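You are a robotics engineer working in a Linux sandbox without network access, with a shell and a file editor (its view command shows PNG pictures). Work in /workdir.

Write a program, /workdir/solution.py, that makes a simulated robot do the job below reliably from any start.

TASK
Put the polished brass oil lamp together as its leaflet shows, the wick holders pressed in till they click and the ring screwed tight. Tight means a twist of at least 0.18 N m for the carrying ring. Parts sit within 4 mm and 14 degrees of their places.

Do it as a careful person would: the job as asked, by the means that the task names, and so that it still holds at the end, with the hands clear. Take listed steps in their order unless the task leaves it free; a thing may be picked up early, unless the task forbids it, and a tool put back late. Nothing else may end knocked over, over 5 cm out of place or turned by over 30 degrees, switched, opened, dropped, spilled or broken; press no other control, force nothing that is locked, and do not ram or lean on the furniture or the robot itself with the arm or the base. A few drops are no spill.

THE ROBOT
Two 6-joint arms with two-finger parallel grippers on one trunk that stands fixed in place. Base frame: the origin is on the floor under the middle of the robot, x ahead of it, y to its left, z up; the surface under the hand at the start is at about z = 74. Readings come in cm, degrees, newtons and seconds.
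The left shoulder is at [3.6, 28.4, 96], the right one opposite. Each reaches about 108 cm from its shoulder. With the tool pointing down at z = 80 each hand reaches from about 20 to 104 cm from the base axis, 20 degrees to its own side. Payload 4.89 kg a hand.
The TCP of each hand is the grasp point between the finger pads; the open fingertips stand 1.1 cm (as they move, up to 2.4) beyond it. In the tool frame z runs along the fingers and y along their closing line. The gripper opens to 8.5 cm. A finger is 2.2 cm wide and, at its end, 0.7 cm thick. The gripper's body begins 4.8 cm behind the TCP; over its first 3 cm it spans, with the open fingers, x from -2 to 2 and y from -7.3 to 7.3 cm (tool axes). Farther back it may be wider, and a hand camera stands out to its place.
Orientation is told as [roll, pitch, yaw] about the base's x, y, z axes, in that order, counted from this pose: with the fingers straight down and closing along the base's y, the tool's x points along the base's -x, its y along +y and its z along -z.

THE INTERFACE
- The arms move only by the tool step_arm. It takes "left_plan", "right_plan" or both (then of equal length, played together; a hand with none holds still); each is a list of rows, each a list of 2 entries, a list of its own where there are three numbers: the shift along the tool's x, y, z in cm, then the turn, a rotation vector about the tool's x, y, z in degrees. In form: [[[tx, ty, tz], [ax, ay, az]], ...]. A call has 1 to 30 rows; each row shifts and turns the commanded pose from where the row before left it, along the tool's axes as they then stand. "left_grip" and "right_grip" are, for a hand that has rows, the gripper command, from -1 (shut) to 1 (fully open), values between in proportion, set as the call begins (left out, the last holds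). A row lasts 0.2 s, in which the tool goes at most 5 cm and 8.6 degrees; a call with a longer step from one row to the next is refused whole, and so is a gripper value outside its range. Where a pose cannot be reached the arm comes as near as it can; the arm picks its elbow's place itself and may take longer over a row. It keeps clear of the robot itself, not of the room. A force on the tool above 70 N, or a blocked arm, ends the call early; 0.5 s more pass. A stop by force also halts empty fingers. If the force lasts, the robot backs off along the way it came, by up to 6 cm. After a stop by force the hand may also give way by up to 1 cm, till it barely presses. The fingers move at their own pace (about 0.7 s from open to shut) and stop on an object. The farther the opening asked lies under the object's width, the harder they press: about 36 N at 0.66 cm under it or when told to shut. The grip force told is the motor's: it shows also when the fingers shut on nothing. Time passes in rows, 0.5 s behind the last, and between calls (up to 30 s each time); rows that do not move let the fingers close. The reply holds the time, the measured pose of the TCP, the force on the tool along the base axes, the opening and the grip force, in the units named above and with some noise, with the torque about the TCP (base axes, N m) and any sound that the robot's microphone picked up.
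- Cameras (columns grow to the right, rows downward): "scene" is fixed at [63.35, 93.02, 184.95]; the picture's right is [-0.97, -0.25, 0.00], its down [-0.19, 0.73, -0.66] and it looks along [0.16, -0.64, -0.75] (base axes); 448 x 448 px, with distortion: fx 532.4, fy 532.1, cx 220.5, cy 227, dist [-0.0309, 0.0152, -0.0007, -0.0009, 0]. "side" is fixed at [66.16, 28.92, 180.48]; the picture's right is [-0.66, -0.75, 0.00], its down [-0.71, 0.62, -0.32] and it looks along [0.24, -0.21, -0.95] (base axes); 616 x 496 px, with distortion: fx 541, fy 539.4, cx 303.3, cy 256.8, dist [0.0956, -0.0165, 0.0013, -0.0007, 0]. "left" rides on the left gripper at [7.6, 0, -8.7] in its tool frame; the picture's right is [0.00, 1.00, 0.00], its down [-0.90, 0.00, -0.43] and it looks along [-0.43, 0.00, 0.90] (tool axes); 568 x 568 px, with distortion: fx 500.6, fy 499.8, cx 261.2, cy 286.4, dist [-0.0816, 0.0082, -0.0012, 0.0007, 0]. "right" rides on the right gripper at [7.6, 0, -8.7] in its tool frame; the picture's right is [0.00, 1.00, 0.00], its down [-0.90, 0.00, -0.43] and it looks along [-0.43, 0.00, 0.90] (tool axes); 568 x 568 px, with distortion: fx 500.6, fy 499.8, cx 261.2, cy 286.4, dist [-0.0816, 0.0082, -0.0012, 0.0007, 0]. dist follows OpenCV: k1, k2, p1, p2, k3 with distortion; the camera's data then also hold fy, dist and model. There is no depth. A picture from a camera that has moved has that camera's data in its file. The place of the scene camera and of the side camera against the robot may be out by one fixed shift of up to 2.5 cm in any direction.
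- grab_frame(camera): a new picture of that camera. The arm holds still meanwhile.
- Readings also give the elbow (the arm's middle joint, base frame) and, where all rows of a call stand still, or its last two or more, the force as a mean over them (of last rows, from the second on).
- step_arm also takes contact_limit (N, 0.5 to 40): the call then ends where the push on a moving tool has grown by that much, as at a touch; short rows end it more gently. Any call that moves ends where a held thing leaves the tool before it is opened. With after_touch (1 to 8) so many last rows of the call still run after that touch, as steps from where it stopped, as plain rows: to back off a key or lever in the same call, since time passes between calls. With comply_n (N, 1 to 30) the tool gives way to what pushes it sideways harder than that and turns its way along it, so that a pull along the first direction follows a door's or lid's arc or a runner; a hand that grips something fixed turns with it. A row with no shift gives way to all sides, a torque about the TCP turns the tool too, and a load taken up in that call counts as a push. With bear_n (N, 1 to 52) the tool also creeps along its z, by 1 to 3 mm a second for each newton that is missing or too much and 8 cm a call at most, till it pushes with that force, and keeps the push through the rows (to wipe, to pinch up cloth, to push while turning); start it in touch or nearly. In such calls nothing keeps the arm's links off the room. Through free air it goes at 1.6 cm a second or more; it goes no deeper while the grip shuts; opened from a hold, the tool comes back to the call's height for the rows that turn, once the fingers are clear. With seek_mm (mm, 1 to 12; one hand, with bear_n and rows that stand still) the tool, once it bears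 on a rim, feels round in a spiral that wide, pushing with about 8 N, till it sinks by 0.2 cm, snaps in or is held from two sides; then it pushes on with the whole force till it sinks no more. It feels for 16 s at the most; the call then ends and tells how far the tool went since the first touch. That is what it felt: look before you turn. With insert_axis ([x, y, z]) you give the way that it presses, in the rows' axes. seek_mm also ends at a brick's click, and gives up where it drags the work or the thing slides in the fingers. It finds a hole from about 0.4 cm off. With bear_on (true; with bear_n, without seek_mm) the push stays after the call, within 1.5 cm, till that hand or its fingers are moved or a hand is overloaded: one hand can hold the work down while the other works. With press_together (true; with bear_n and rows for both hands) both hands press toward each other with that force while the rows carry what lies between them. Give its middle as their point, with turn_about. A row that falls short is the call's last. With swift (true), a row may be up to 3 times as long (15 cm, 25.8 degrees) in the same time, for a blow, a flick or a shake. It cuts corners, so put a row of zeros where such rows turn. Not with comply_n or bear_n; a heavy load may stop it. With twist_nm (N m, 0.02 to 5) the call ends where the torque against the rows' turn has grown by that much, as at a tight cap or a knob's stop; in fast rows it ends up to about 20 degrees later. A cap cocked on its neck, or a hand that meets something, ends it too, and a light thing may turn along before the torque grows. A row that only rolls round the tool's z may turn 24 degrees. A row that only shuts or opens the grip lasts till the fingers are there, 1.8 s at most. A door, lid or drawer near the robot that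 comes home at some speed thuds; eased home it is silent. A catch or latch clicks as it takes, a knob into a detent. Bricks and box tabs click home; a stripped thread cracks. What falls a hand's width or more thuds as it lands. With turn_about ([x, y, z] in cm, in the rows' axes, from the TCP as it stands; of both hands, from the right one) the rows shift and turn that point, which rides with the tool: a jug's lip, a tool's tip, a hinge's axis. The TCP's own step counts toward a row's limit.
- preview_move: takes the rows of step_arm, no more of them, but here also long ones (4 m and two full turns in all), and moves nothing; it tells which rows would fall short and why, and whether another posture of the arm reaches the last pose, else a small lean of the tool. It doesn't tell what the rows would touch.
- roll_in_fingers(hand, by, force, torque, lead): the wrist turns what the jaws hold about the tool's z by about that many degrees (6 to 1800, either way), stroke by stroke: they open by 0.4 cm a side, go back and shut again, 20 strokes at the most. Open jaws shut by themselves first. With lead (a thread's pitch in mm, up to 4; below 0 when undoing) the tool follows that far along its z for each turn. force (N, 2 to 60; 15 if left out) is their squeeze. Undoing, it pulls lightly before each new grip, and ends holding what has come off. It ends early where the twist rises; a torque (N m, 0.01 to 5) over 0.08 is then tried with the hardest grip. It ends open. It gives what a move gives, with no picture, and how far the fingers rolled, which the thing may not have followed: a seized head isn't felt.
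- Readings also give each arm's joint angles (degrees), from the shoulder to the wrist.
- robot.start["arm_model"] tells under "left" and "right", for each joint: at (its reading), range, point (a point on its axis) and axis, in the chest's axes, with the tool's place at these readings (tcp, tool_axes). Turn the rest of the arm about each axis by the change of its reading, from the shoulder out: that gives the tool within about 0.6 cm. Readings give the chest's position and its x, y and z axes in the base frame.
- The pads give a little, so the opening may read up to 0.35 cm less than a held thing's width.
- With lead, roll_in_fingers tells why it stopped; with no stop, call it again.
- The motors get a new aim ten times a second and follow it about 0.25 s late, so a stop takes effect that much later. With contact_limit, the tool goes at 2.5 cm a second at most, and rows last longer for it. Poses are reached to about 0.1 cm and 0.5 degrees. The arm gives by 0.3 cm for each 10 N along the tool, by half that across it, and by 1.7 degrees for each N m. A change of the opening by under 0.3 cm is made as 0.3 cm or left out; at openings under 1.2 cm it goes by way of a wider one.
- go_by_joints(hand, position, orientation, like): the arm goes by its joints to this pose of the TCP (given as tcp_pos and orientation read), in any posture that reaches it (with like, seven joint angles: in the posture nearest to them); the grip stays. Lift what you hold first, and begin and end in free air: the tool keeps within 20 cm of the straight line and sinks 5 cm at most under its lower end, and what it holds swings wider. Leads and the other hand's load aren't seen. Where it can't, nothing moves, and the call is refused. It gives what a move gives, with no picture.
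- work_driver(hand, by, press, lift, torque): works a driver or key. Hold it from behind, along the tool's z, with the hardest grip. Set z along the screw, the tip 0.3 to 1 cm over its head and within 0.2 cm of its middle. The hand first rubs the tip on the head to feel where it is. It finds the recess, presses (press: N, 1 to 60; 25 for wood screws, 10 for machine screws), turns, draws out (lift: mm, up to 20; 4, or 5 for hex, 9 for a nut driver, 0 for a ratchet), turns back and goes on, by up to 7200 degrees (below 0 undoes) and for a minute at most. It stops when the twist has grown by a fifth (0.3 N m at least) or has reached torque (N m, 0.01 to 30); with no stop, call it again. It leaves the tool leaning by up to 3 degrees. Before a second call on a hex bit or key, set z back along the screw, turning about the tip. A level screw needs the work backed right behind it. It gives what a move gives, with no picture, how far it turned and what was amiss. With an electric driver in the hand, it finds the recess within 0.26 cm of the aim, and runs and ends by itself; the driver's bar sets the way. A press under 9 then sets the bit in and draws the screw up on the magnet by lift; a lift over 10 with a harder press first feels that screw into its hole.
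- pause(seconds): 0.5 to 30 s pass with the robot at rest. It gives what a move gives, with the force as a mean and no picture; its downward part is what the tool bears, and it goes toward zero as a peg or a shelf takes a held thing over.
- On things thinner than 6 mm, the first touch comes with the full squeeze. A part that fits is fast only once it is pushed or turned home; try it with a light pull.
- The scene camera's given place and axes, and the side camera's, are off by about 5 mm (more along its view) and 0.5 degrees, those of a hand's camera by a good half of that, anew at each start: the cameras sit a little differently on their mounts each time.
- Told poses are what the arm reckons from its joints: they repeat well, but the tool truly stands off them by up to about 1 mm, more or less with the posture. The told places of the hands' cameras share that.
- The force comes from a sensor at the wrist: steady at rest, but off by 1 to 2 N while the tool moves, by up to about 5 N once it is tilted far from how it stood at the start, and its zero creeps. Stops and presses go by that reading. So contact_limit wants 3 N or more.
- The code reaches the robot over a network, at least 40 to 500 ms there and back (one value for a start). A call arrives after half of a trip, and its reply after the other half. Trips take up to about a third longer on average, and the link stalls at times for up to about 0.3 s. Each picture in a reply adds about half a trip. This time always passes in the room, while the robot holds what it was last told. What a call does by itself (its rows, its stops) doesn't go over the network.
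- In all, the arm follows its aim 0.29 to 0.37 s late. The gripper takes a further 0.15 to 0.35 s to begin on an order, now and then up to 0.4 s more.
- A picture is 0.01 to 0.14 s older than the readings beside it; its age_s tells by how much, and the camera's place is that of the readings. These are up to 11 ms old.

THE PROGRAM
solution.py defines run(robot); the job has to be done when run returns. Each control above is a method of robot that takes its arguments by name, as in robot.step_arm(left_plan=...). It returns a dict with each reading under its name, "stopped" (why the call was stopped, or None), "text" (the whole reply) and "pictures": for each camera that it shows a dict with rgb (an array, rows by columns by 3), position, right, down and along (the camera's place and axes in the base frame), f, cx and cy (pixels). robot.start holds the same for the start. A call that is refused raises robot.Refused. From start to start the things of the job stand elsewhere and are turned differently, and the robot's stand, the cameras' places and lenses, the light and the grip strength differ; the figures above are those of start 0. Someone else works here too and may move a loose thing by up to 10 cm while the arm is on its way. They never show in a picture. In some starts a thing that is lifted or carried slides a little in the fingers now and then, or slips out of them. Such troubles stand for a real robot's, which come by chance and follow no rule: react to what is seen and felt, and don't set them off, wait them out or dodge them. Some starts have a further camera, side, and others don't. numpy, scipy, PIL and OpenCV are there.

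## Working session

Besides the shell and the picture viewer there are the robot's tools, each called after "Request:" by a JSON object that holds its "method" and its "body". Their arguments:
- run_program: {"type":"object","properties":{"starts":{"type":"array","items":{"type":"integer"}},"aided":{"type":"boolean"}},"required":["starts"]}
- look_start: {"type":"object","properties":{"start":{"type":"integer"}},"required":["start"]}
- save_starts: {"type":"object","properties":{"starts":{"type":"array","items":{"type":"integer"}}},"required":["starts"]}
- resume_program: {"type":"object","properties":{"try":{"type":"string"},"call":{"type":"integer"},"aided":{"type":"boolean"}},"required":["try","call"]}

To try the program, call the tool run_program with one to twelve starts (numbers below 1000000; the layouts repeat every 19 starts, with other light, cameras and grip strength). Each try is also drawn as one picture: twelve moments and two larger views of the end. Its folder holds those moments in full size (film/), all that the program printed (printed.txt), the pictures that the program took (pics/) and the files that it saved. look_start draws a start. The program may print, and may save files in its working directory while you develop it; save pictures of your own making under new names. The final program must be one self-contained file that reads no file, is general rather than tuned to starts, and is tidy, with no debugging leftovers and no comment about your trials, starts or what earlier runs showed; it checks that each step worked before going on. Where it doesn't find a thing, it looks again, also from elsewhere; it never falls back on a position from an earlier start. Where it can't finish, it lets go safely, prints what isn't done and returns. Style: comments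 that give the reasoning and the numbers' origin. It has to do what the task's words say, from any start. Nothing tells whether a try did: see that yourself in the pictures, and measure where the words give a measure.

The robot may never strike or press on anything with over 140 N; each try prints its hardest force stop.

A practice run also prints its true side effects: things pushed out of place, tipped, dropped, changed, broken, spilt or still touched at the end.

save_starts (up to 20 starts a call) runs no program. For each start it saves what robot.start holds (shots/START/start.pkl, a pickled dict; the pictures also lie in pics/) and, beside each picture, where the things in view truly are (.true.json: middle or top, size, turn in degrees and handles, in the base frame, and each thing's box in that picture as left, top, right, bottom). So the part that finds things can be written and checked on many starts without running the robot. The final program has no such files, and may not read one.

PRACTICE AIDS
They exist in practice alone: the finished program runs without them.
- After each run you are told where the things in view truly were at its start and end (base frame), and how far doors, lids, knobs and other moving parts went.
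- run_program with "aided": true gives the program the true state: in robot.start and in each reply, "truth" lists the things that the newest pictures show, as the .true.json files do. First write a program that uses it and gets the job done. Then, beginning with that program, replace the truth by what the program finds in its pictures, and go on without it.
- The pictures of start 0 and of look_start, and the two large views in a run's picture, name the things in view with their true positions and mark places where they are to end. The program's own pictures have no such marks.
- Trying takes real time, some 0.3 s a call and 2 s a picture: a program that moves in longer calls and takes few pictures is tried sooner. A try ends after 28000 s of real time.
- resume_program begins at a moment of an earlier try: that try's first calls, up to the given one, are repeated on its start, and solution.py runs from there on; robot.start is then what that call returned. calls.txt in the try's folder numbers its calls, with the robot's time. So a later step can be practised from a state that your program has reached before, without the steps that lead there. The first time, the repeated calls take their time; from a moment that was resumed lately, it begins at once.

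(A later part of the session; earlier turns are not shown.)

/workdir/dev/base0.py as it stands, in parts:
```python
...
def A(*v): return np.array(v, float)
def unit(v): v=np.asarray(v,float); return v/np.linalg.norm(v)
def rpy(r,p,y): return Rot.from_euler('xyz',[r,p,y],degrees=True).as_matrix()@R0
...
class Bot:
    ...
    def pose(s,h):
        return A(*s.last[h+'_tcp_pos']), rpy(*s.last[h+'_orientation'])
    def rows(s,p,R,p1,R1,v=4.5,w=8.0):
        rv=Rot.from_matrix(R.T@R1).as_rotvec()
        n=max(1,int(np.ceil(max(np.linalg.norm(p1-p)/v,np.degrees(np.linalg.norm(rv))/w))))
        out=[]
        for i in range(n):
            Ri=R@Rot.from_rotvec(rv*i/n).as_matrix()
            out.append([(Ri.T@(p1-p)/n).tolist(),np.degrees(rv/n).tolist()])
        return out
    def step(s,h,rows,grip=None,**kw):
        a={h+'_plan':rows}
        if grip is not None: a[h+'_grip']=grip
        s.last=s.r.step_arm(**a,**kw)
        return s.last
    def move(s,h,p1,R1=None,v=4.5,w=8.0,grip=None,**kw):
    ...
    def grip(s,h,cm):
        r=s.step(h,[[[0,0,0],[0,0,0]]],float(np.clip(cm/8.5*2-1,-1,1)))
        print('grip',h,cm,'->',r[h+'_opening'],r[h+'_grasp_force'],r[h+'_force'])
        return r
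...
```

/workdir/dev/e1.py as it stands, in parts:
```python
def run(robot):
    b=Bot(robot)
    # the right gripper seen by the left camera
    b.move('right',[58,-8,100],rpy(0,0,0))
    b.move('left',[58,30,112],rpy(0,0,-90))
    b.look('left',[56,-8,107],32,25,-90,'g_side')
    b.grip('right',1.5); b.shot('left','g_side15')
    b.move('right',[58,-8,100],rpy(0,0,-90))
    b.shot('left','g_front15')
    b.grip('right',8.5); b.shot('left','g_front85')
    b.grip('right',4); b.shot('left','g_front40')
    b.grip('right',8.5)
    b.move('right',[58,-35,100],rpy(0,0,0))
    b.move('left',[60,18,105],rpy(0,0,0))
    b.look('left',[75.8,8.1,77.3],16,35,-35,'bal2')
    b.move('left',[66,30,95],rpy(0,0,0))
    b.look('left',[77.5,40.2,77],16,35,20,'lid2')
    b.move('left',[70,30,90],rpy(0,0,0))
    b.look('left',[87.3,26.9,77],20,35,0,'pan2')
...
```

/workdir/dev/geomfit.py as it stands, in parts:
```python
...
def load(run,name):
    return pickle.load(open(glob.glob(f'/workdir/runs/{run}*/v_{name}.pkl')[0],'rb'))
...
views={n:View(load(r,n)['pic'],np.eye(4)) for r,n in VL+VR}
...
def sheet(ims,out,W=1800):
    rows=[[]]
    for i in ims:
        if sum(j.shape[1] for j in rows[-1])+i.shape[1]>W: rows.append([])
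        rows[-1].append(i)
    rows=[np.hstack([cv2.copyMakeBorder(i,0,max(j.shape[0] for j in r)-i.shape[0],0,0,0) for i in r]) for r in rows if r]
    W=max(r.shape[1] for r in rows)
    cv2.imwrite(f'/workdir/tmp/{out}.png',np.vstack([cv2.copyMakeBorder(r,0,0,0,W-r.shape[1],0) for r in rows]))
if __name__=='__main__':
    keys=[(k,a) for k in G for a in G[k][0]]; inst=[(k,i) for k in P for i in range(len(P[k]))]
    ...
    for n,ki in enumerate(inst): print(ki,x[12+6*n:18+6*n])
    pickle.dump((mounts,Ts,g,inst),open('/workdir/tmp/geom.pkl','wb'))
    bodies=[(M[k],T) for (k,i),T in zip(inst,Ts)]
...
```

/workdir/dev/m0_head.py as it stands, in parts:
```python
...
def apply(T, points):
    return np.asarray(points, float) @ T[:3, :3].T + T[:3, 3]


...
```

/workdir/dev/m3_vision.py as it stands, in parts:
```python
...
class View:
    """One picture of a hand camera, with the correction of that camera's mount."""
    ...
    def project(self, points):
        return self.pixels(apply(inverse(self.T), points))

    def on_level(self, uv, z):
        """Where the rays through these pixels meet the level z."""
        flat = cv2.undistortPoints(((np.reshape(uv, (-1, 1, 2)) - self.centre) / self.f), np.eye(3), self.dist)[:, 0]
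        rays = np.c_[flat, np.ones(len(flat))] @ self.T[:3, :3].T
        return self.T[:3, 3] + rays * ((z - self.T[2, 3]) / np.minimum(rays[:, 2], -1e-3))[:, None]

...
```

View /workdir/tmp/a.png

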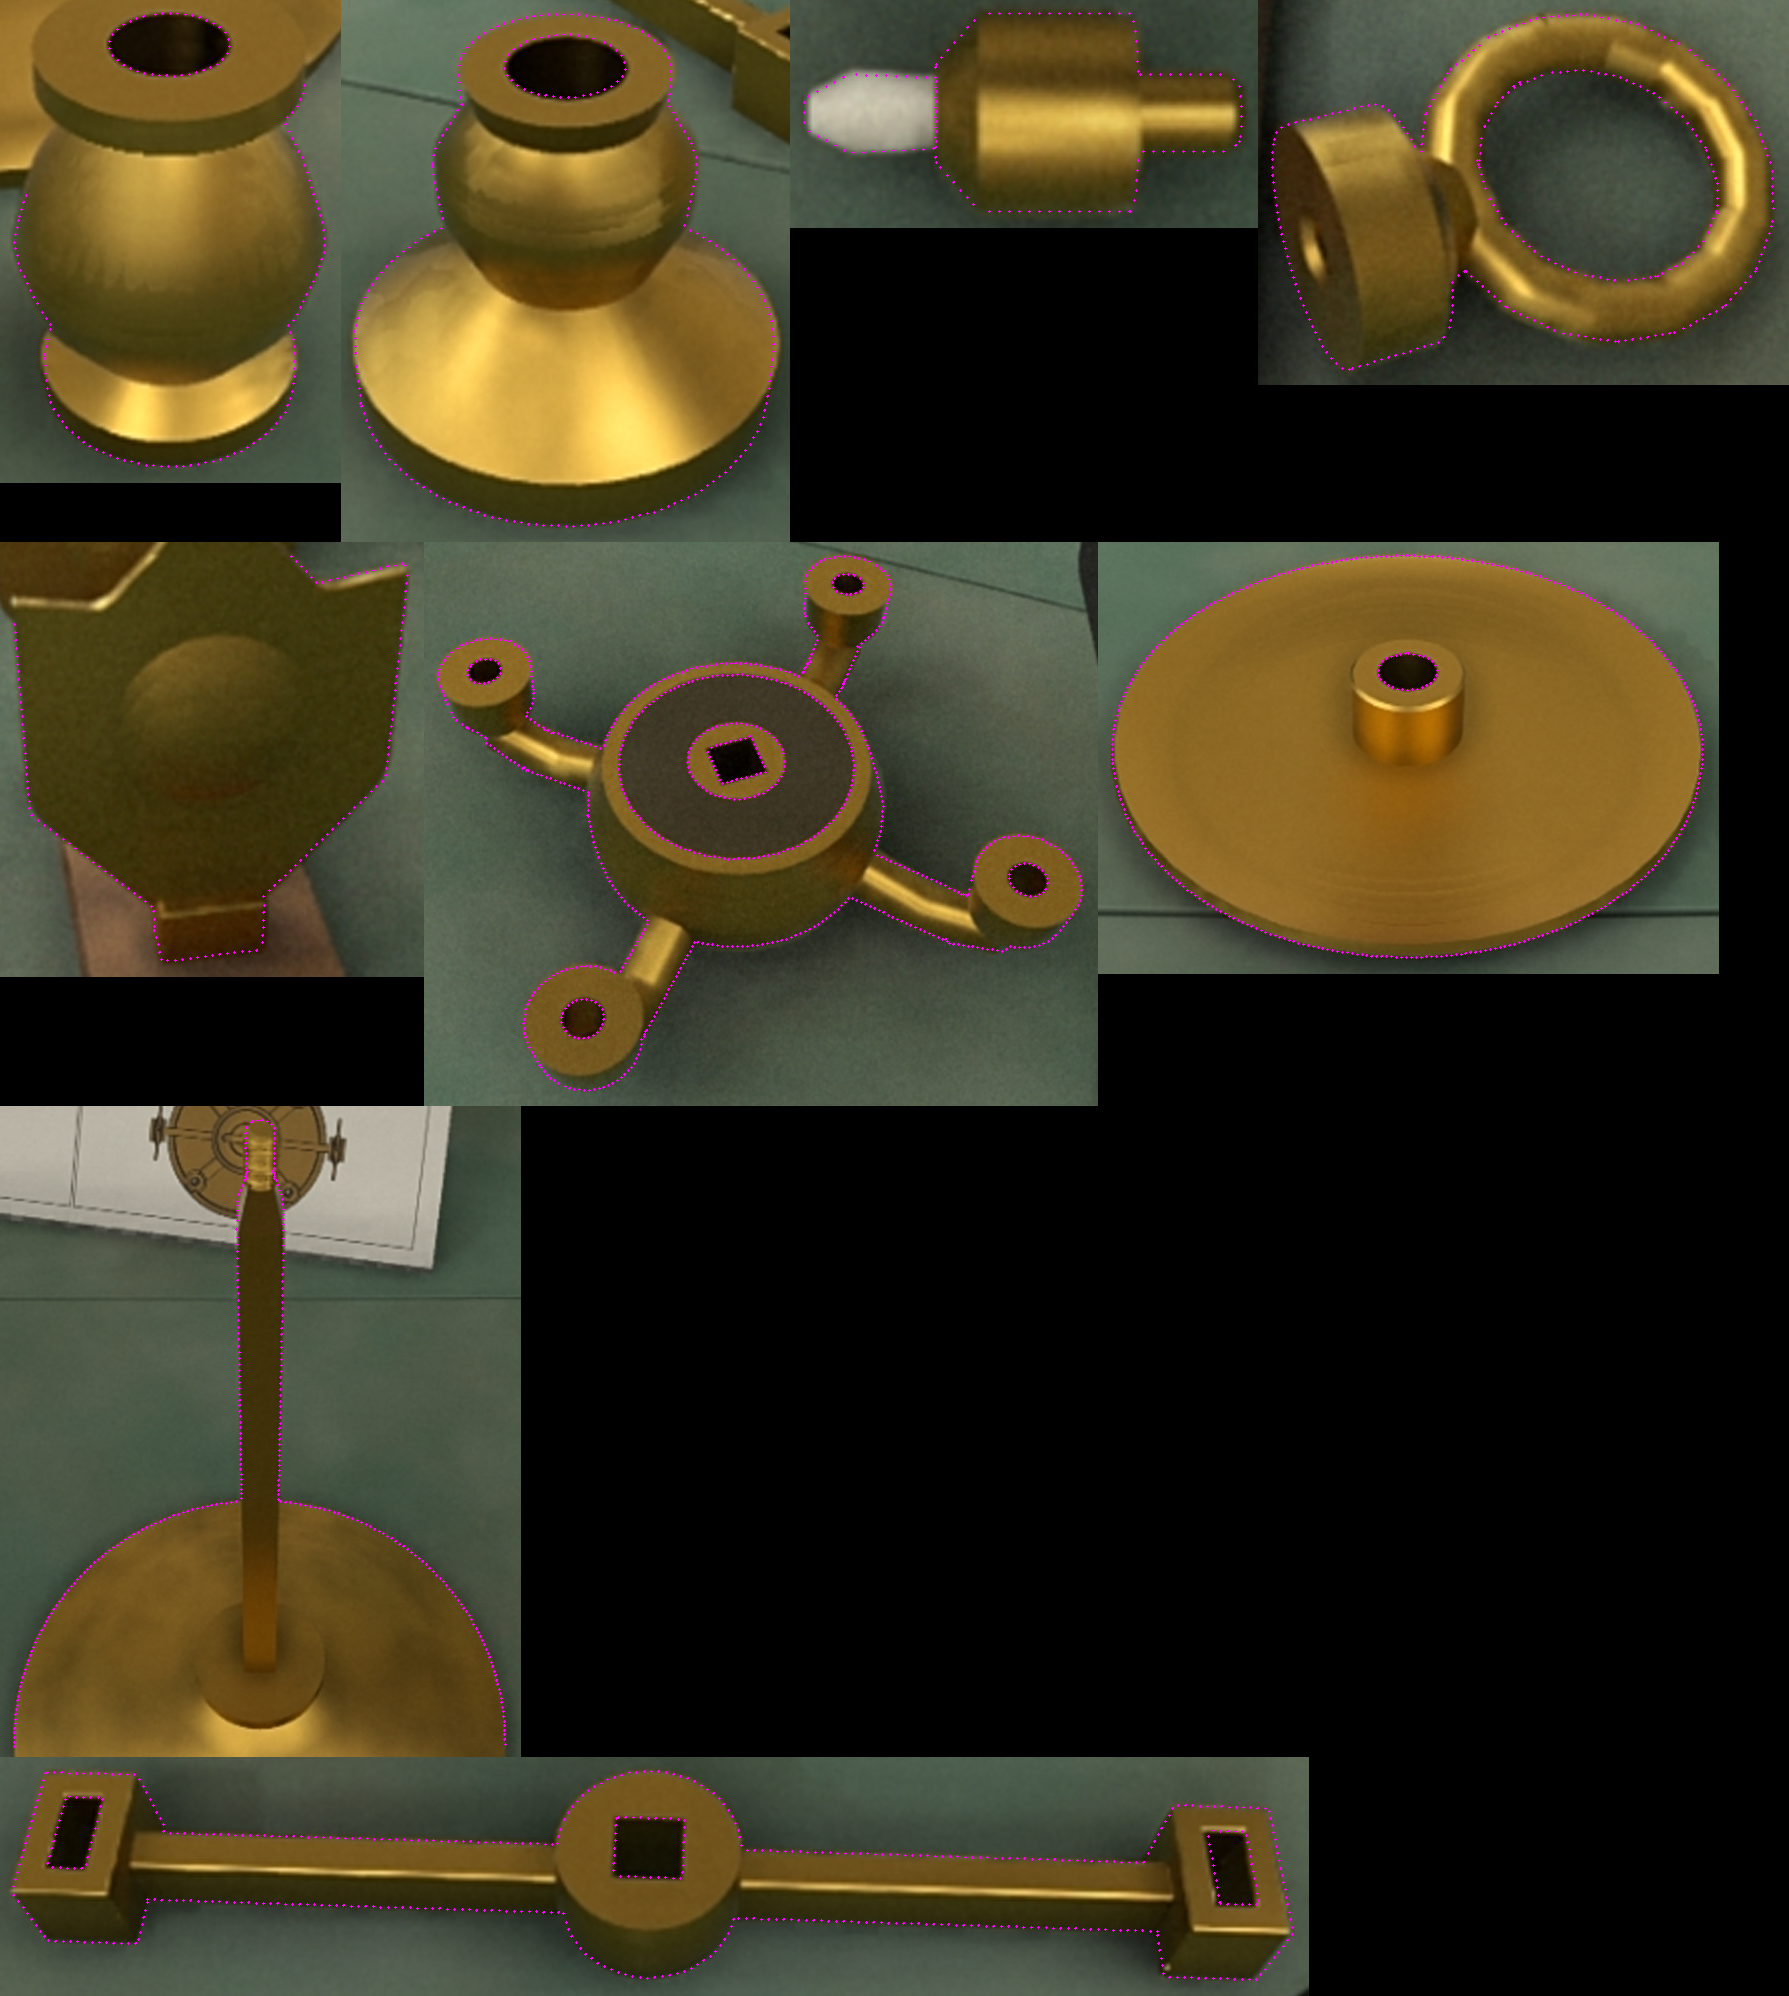

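```bash
cd /workdir/dev
cat > grid.py <<'EOF'
from geomfit import *
from base0 import rpy
mounts=pickle.load(open('/workdir/tmp/geom.pkl','rb'))[0]
def ortho(v,T,ax,lo,hi,off,s=24):
    a,b=np.meshgrid(np.arange(lo[0],hi[0],1/s),np.arange(lo[1],hi[1],1/s))
    P=np.zeros(a.shape+(3,)); P[...,ax[0]]=a; P[...,ax[1]]=b; P[...,3-sum(ax)]=off
    uv=v.project(apply(T,P.reshape(-1,3))).reshape(a.shape+(2,)).astype(np.float32)
    im=(255*(cv2.remap(v.rgb[:,:,::-1].copy(),uv[...,0],uv[...,1],cv2.INTER_CUBIC).clip(0,255)/255)**.6).astype(np.uint8)
    for k in range(int(np.ceil(lo[0])),int(hi[0])+1):
        if k%2==0: x=int((k-lo[0])*s); im[::4,min(x,im.shape[1]-1)]=(255,255,0); cv2.putText(im,str(k),(x+2,12),0,.4,(0,0,255))
    for k in range(int(np.ceil(lo[1])),int(hi[1])+1):
        if k%2==0: y=int((k-lo[1])*s); im[min(y,im.shape[0]-1),::4]=(255,255,0); cv2.putText(im,str(k),(2,y-2),0,.4,(0,0,255))
    return im
if __name__=='__main__':
  ims=[]
  for n,ax,lo,hi in (('g_side',(0,2),(-8,-17),(12,4)),('g_front15',(1,2),(-8,-17),(8,4)),('g_front40',(1,2),(-8,-17),(8,4)),('g_front85',(1,2),(-8,-17),(8,4))):
    d=load('005',n); v=View(d['pic'],mounts[0]); T=pose(d['last']['right_tcp_pos'],rpy(*d['last']['right_orientation']))
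    ims.append(ortho(v,T,ax,lo,hi,0))
  v=views['ring']; v.mount=mounts[1]; v2=views['right']; v2.mount=mounts[1]; v3=views['shade3']; v3.mount=mounts[1]
  def tri(l):
    rs=[(v.T[:3,3],unit(v.on_level(vec(*uv),60)[0]-v.T[:3,3])) for v,uv in l]
    return np.linalg.solve(sum(np.eye(3)-np.outer(d,d) for o,d in rs),sum((np.eye(3)-np.outer(d,d))@o for o,d in rs))
  h=tri([(v,(567-(832-553)*1.027,567-(1517-1106)*1.027)),(v2,(337,266))]); print('hole',h)
  ims.append(ortho(v2,np.eye(4),(1,0),(-30,68),(-6,78),h[2])); ims.append(ortho(v,np.eye(4),(1,0),(-30,68),(-14,78),h[2]));ims.append(ortho(v3,np.eye(4),(1,0),(-39,85),(-25,95),75.65))
  sheet(ims,'a')
EOF
python3 grid.py
```

```text
hole [ 73.01 -25.01  75.48]
```

View /workdir/tmp/a.png

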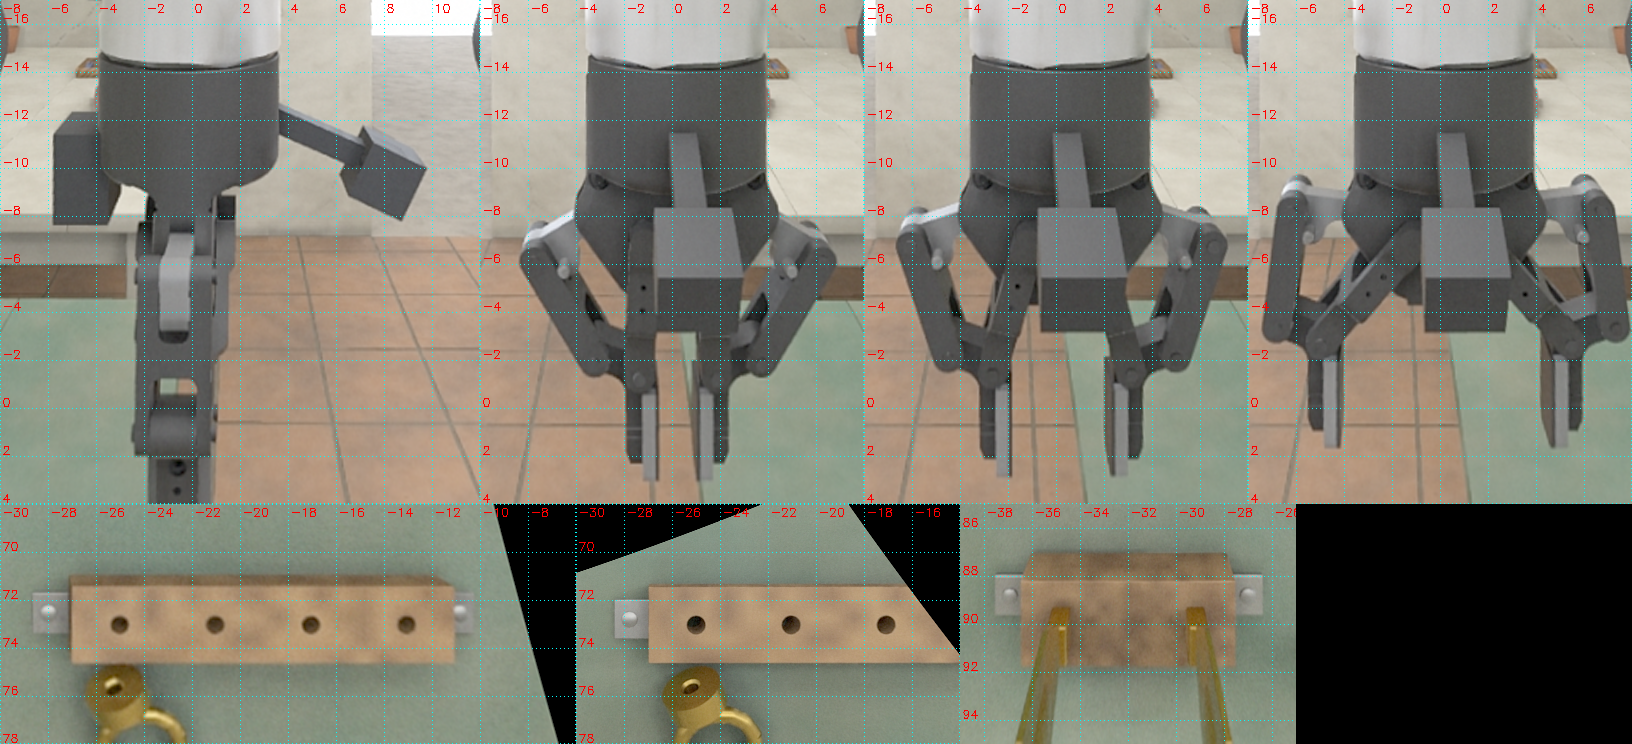

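```bash
cd /workdir/dev && cat > e1.py <<'EOF'
def run(robot):
    b=Bot(robot)
    def err(h,p,R):
        q,S=b.pose(h); return np.round(q-p,2),np.round(Rot.from_matrix(S@R.T).as_rotvec(degrees=True),2)
    import builtins
    for h,p,R in (('left',A(80,20,100),rpy(0,-40,-20)),('left',A(86,5,97.5),rpy(0,0,0)),('right',A(80,-35,95),rpy(0,0,0)),('right',A(73,-17,88),rpy(0,50,100))):
        if h=='right' and p[0]==80: b.move('left',[50,45,108])
        q,S=b.pose(h); b.step(h,b.rows(q,S,p,R)); print(h,'first',*err(h,p,R),b.last['time'],b.last[h+'_joint angles'])
        for k in range(2):
            b.last=robot.pause(seconds=0.5); print('  pause',*err(h,p,R),b.last[h+'_force'])
        for k in range(3):
            q,S=b.pose(h); b.step(h,b.rows(q,S,p,R)); print('  corr',*err(h,p,R),b.last[h+'_force'])
        for k in range(3):
            b.step(h,[[[0.03,0,0],[0,0,0]]]); print('  tiny',*err(h,p,R))
    for w in (8,6,4,3,2,1.5,3,6):
        b.grip('left',w)
    print(b.last['text'][-600:])
    r=robot.preview_move(left_plan=[[[0,0,0],[0,0,90]]]); print(r)
EOF
cat base0.py e1.py > ../solution.py
```

```text
(no output)
```

Request:
{"method": "run_program", "body": {"starts": [0], "aided": true}}

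```text
start 0: the program ran to its end; ended at 60 s after 46 calls; force stops 0; side effects: none; picture: runs/006_start0/film.png
truly, at the start (base frame, cm): baluster middle [75.8, 8.1, 76.3], turned -89.0 degrees; drip pan middle [87.3, 26.9, 74.9], turned 92.0 degrees; shade bracket middle [88.2, 45.2, 74.7], turned 58.0 degrees; oil font middle [92.2, -17.6, 75.8], turned -51.0 degrees; font lid middle [77.5, 40.2, 76.1], turned 122.0 degrees; lamp shade middle [90.0, -29.2, 78.6], turned -90.0 degrees; lamp shade middle [90.0, -34.8, 78.6], turned -90.0 degrees; wick holder middle [75.7, 19.2, 74.7], turned 57.0 degrees; wick holder middle [79.1, -34.2, 74.7], turned 119.0 degrees; wick holder middle [74.7, 1.5, 74.7], turned -101.0 degrees; wick holder middle [87.9, -6.0, 74.7], turned 154.0 degrees; carrying ring middle [78.0, -24.2, 74.9], turned 113.0 degrees; lamp foot middle [86.0, 5.0, 83.5], turned -90.0 degrees
truly, at the end (base frame, cm): baluster middle [75.8, 8.1, 76.3], turned -89.0 degrees; drip pan middle [87.3, 26.9, 74.9], turned 92.0 degrees; shade bracket middle [88.2, 45.2, 74.7], turned 58.0 degrees; oil font middle [92.2, -17.6, 75.8], turned -51.0 degrees; font lid middle [77.5, 40.2, 76.1], turned 122.0 degrees; lamp shade middle [90.0, -29.2, 78.6], turned -90.0 degrees; lamp shade middle [90.0, -34.8, 78.6], turned -90.0 degrees; wick holder middle [75.7, 19.2, 74.7], turned 57.0 degrees; wick holder middle [79.1, -34.2, 74.7], turned 119.0 degrees; wick holder middle [74.7, 1.5, 74.7], turned -101.0 degrees; wick holder middle [87.9, -6.0, 74.7], turned 154.0 degrees; carrying ring middle [78.0, -24.2, 74.9], turned 113.0 degrees; lamp foot middle [86.0, 5.0, 83.5], turned -90.0 degrees
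4 0.0 [0.6, 0.0, -0.4]
grip left 6 -> 6.03 0.0 [0.4, 0.1, 0.0]

left_grasp_force: 0.0
left_joint angles: [-21.4, -8.9, 0.0, 107.6, 98.8, 90.3, -21.7]
left_elbow: [0.12, 38.89, 138.0]
right_tcp_pos: [73.07, -17.15, 88.17]
right_orientation: [0.3, 49.6, 100.2]
right_force: [0.9, -0.2, 0.8]
right_mean force: [1.25, 0.0, 0.8]
right_moment: [0.08, 0.1, -0.09]
right_opening: 8.53
right_grasp_force: 0.0
right_joint angles: [23.9, 47.7, 0.0, 69.6, 101.4, 137.6, -69.1]
right_elbow: [34.4, -28.61, 124.6]
left joints allow a turn about the tool's z of: [150.0, -190.0]
chest position: [-0.01, -0.0, 96.0]
chest axes: [[1.0, 0.0, 0.0], [0.0, 1.0, 0.0], [0.0, 0.0, 1.0]]
{'stopped': None, 'text': 'every row is in reach', 'every row is in reach': '', 'truth': [{'name': 'baluster', 'centre': [75.8, 8.1, 76.3], 'size': [3.5, 3.5, 4.6], 'yaw': -89.0, 'tilt': 0, 'foot_top_z': [74.0, 78.6]}, {'name': 'drip pan', 'centre': [87.3, 26.9, 74.9], 'size': [12.4, 12.4, 1.8], 'yaw': 92.0, 'tilt': 0, 'foot_top_z': [74.0, 75.8]}, {'name': 'shade bracket', 'centre': [88.2, 45.2, 74.7], 'size': [16.5, 2.5, 1.4], 'yaw': 58.0, 'tilt': 0, 'foot_top_z': [74.0, 75.4]}, {'name': 'oil font', 'centre': [92.2, -17.6, 75.8], 'size': [9.9, 9.9, 3.6], 'yaw': -51.0, 'tilt': 0, 'foot_top_z': [74.0, 77.6]}, {'name': 'font lid', 'centre': [77.5, 40.2, 76.1], 'size': [4.9, 4.9, 4.2], 'yaw': 122.0, 'tilt': 0, 'foot_top_z': [74.0, 78.2]}, {'name': 'lamp shade', 'centre': [90.0, -29.2, 78.6], 'size': [0.8, 5.0, 8.7], 'yaw': -90.0, 'tilt': 0, 'foot_top_z': [74.3, 83.0]}, {'name': 'lamp shade', 'centre': [90.0, -34.8, 78.6], 'size': [0.8, 5.0, 8.7], 'yaw': -90.0, 'tilt': 0, 'foot_top_z': [74.3, 83.0]}, {'name': 'wick holder', 'centre': [75.7, 19.2, 74.7], 'size': [1.5, 1.5, 3.1], 'yaw': 57.0, 'tilt': 90, 'foot_top_z': [74.0,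 75.5]}, {'name': 'wick holder', 'centre': [79.1, -34.2, 74.7], 'size': [1.5, 1.5, 3.1], 'yaw': 119.0, 'tilt': 90, 'foot_top_z': [74.0, 75.5]}, {'name': 'wick holder', 'centre': [74.7, 1.5, 74.7], 'size': [1.5, 1.5, 3.1], 'yaw': -101.0, 'tilt': 90, 'foot_top_z': [74.0, 75.5]}, {'name': 'wick holder', 'centre': [87.9, -6.0, 74.7], 'size': [1.5, 1.5, 3.1], 'yaw': 154.0, 'tilt': 90, 'foot_top_z': [74.0, 75.5]}, {'name': 'carrying ring', 'centre': [78.0, -24.2, 74.9], 'size': [4.2, 2.6, 5.4], 'yaw': 113.0, 'tilt': 103, 'foot_top_z': [72.9, 76.9]}, {'name': 'lamp foot', 'centre': [86.0, 5.0, 83.5], 'size': [13.4, 13.4, 19.0], 'yaw': -90.0, 'tilt': 0, 'foot_top_z': [74.0, 93.0]}], 'pictures': {}}
```

```bash
cd /workdir; grep -E "first|pause|corr|tiny|^grip" runs/006_start0/printed.txt | cut -c1-150
```

```text
left first [-0.09  0.05  0.03] [0.07 0.19 0.  ] 2.0 [3.1, 27.3, 0.0, 95.8, 161.7, 79.2, -13.1]
  pause [-0.09  0.06  0.  ] [ 0.03  0.09 -0.  ] [-1.3, 0.6, -0.7]
  pause [-0.09  0.06  0.  ] [ 0.03  0.09 -0.  ] [-1.5, 0.9, -0.4]
  corr [ 0.05 -0.02 -0.01] [ 0.03  0.09 -0.  ] [-1.2, 0.7, -0.2]
  corr [ 0.05 -0.02 -0.02] [ 0.03  0.09 -0.  ] [-1.0, 0.7, -0.2]
  corr [ 0.05 -0.02 -0.02] [ 0.03  0.09 -0.  ] [-1.2, 0.6, -0.1]
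  tiny [-0.07 -0.06 -0.01] [ 0.03  0.09 -0.  ]
  tiny [-0.07 -0.06  0.  ] [ 0.03  0.09 -0.  ]
  tiny [-0.07 -0.05 -0.01] [ 0.03  0.09 -0.  ]
left first [-0.04  0.    0.05] [-0.1 -0.6 -0.2] 12.6 [16.1, 64.3, 0.0, 15.0, 79.9, 90.1, 15.9]
  pause [-0.01  0.06  0.06] [-0.1 -0.5 -0.3] [0.2, 0.3, 0.2]
  pause [-0.01  0.06  0.07] [-0.1 -0.5 -0.3] [0.4, 0.2, 0.1]
  corr [-0.03  0.05 -0.01] [-0.3 -0.   0.3] [-0.5, 0.6, 0.2]
  corr [ 0.01 -0.03 -0.01] [0.2 0.1 0.3] [-0.3, 0.1, 0.3]
  corr [ 0.01 -0.02 -0.01] [ 0.2  0.1 -0.3] [-0.1, 0.2, 0.7]
  tiny [ 0.01 -0.02  0.  ] [ 0.2  0.1 -0.2]
  tiny [ 0.01 -0.02 -0.01] [ 0.2  0.1 -0.2]
  tiny [-0.09 -0.06  0.04] [ 0.2  0.1 -0.2]
right first [ 0.07  0.   -0.01] [0.  0.1 0. ] 26.8 [-5.0, 36.9, 0.0, 69.1, 105.9, 90.0, -4.9]
  pause [ 0.04  0.   -0.03] [ 0.  -0.1  0. ] [-0.3, -0.1, 0.0]
  pause [ 0.04  0.   -0.03] [ 0.  -0.1  0. ] [-0.3, -0.2, 0.2]
  corr [ 0.04  0.   -0.03] [ 0.  -0.1  0. ] [-0.2, 0.1, 0.5]
  corr [-0.09 -0.05  0.1 ] [ 0.  -0.1  0. ] [-0.1, -0.1, -0.1]
  corr [ 0.06  0.01 -0.01] [-0.2  0.4  0. ] [-0.1, -0.1, -0.1]
  tiny [ 0.05  0.01 -0.01] [-0.1  0.4  0. ]
  tiny [ 0.05  0.01 -0.01] [-0.1  0.4  0. ]
  tiny [-0.04  0.06  0.01] [-0.2  0.4  0. ]
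right first [ 0.03 -0.01  0.04] [ 0.05 -0.32 -0.02] 39.1 [24.1, 47.9, 0.0, 69.8, 101.6, 138.1, -68.5]
  pause [ 0.03 -0.02  0.07] [ 0.07 -0.38  0.06] [1.3, -0.3, 1.0]
  pause [ 0.03 -0.02  0.07] [ 0.07 -0.38  0.06] [1.2, -0.4, 1.2]
  corr [-0.06 -0.03 -0.06] [-0.12  0.11  0.05] [1.0, -0.3, 0.7]
  corr [ 0.01  0.09 -0.05] [-0.12  0.11  0.05] [0.7, 0.4, 1.1]
  corr [ 0.05 -0.02  0.09] [ 0.36  0.26 -0.03] [0.9, -0.1, 1.3]
  tiny [ 0.04 -0.02  0.08] [ 0.36  0.26 -0.03]
  tiny [ 0.04 -0.02  0.08] [ 0.36  0.26 -0.03]
  tiny [ 0.07 -0.15  0.18] [ 0.46  0.28 -0.03]
grip left 8 -> 8.04 0.0 [0.5, 0.1, -0.2]
grip left 6 -> 6.03 0.2 [0.4, 0.2, -0.3]
grip left 4 -> 4.05 0.1 [0.3, 0.2, -0.3]
grip left 3 -> 3.04 0.0 [0.4, 0.2, -0.3]
grip left 2 -> 2.04 0.0 [0.4, 0.2, -0.1]
grip left 1.5 -> 1.53 0.1 [0.6, 0.2, -0.2]
grip left 3 -> 3.04 0.0 [0.6, 0.0, -0.4]
grip left 6 -> 6.03 0.0 [0.4, 0.1, 0.0]
```

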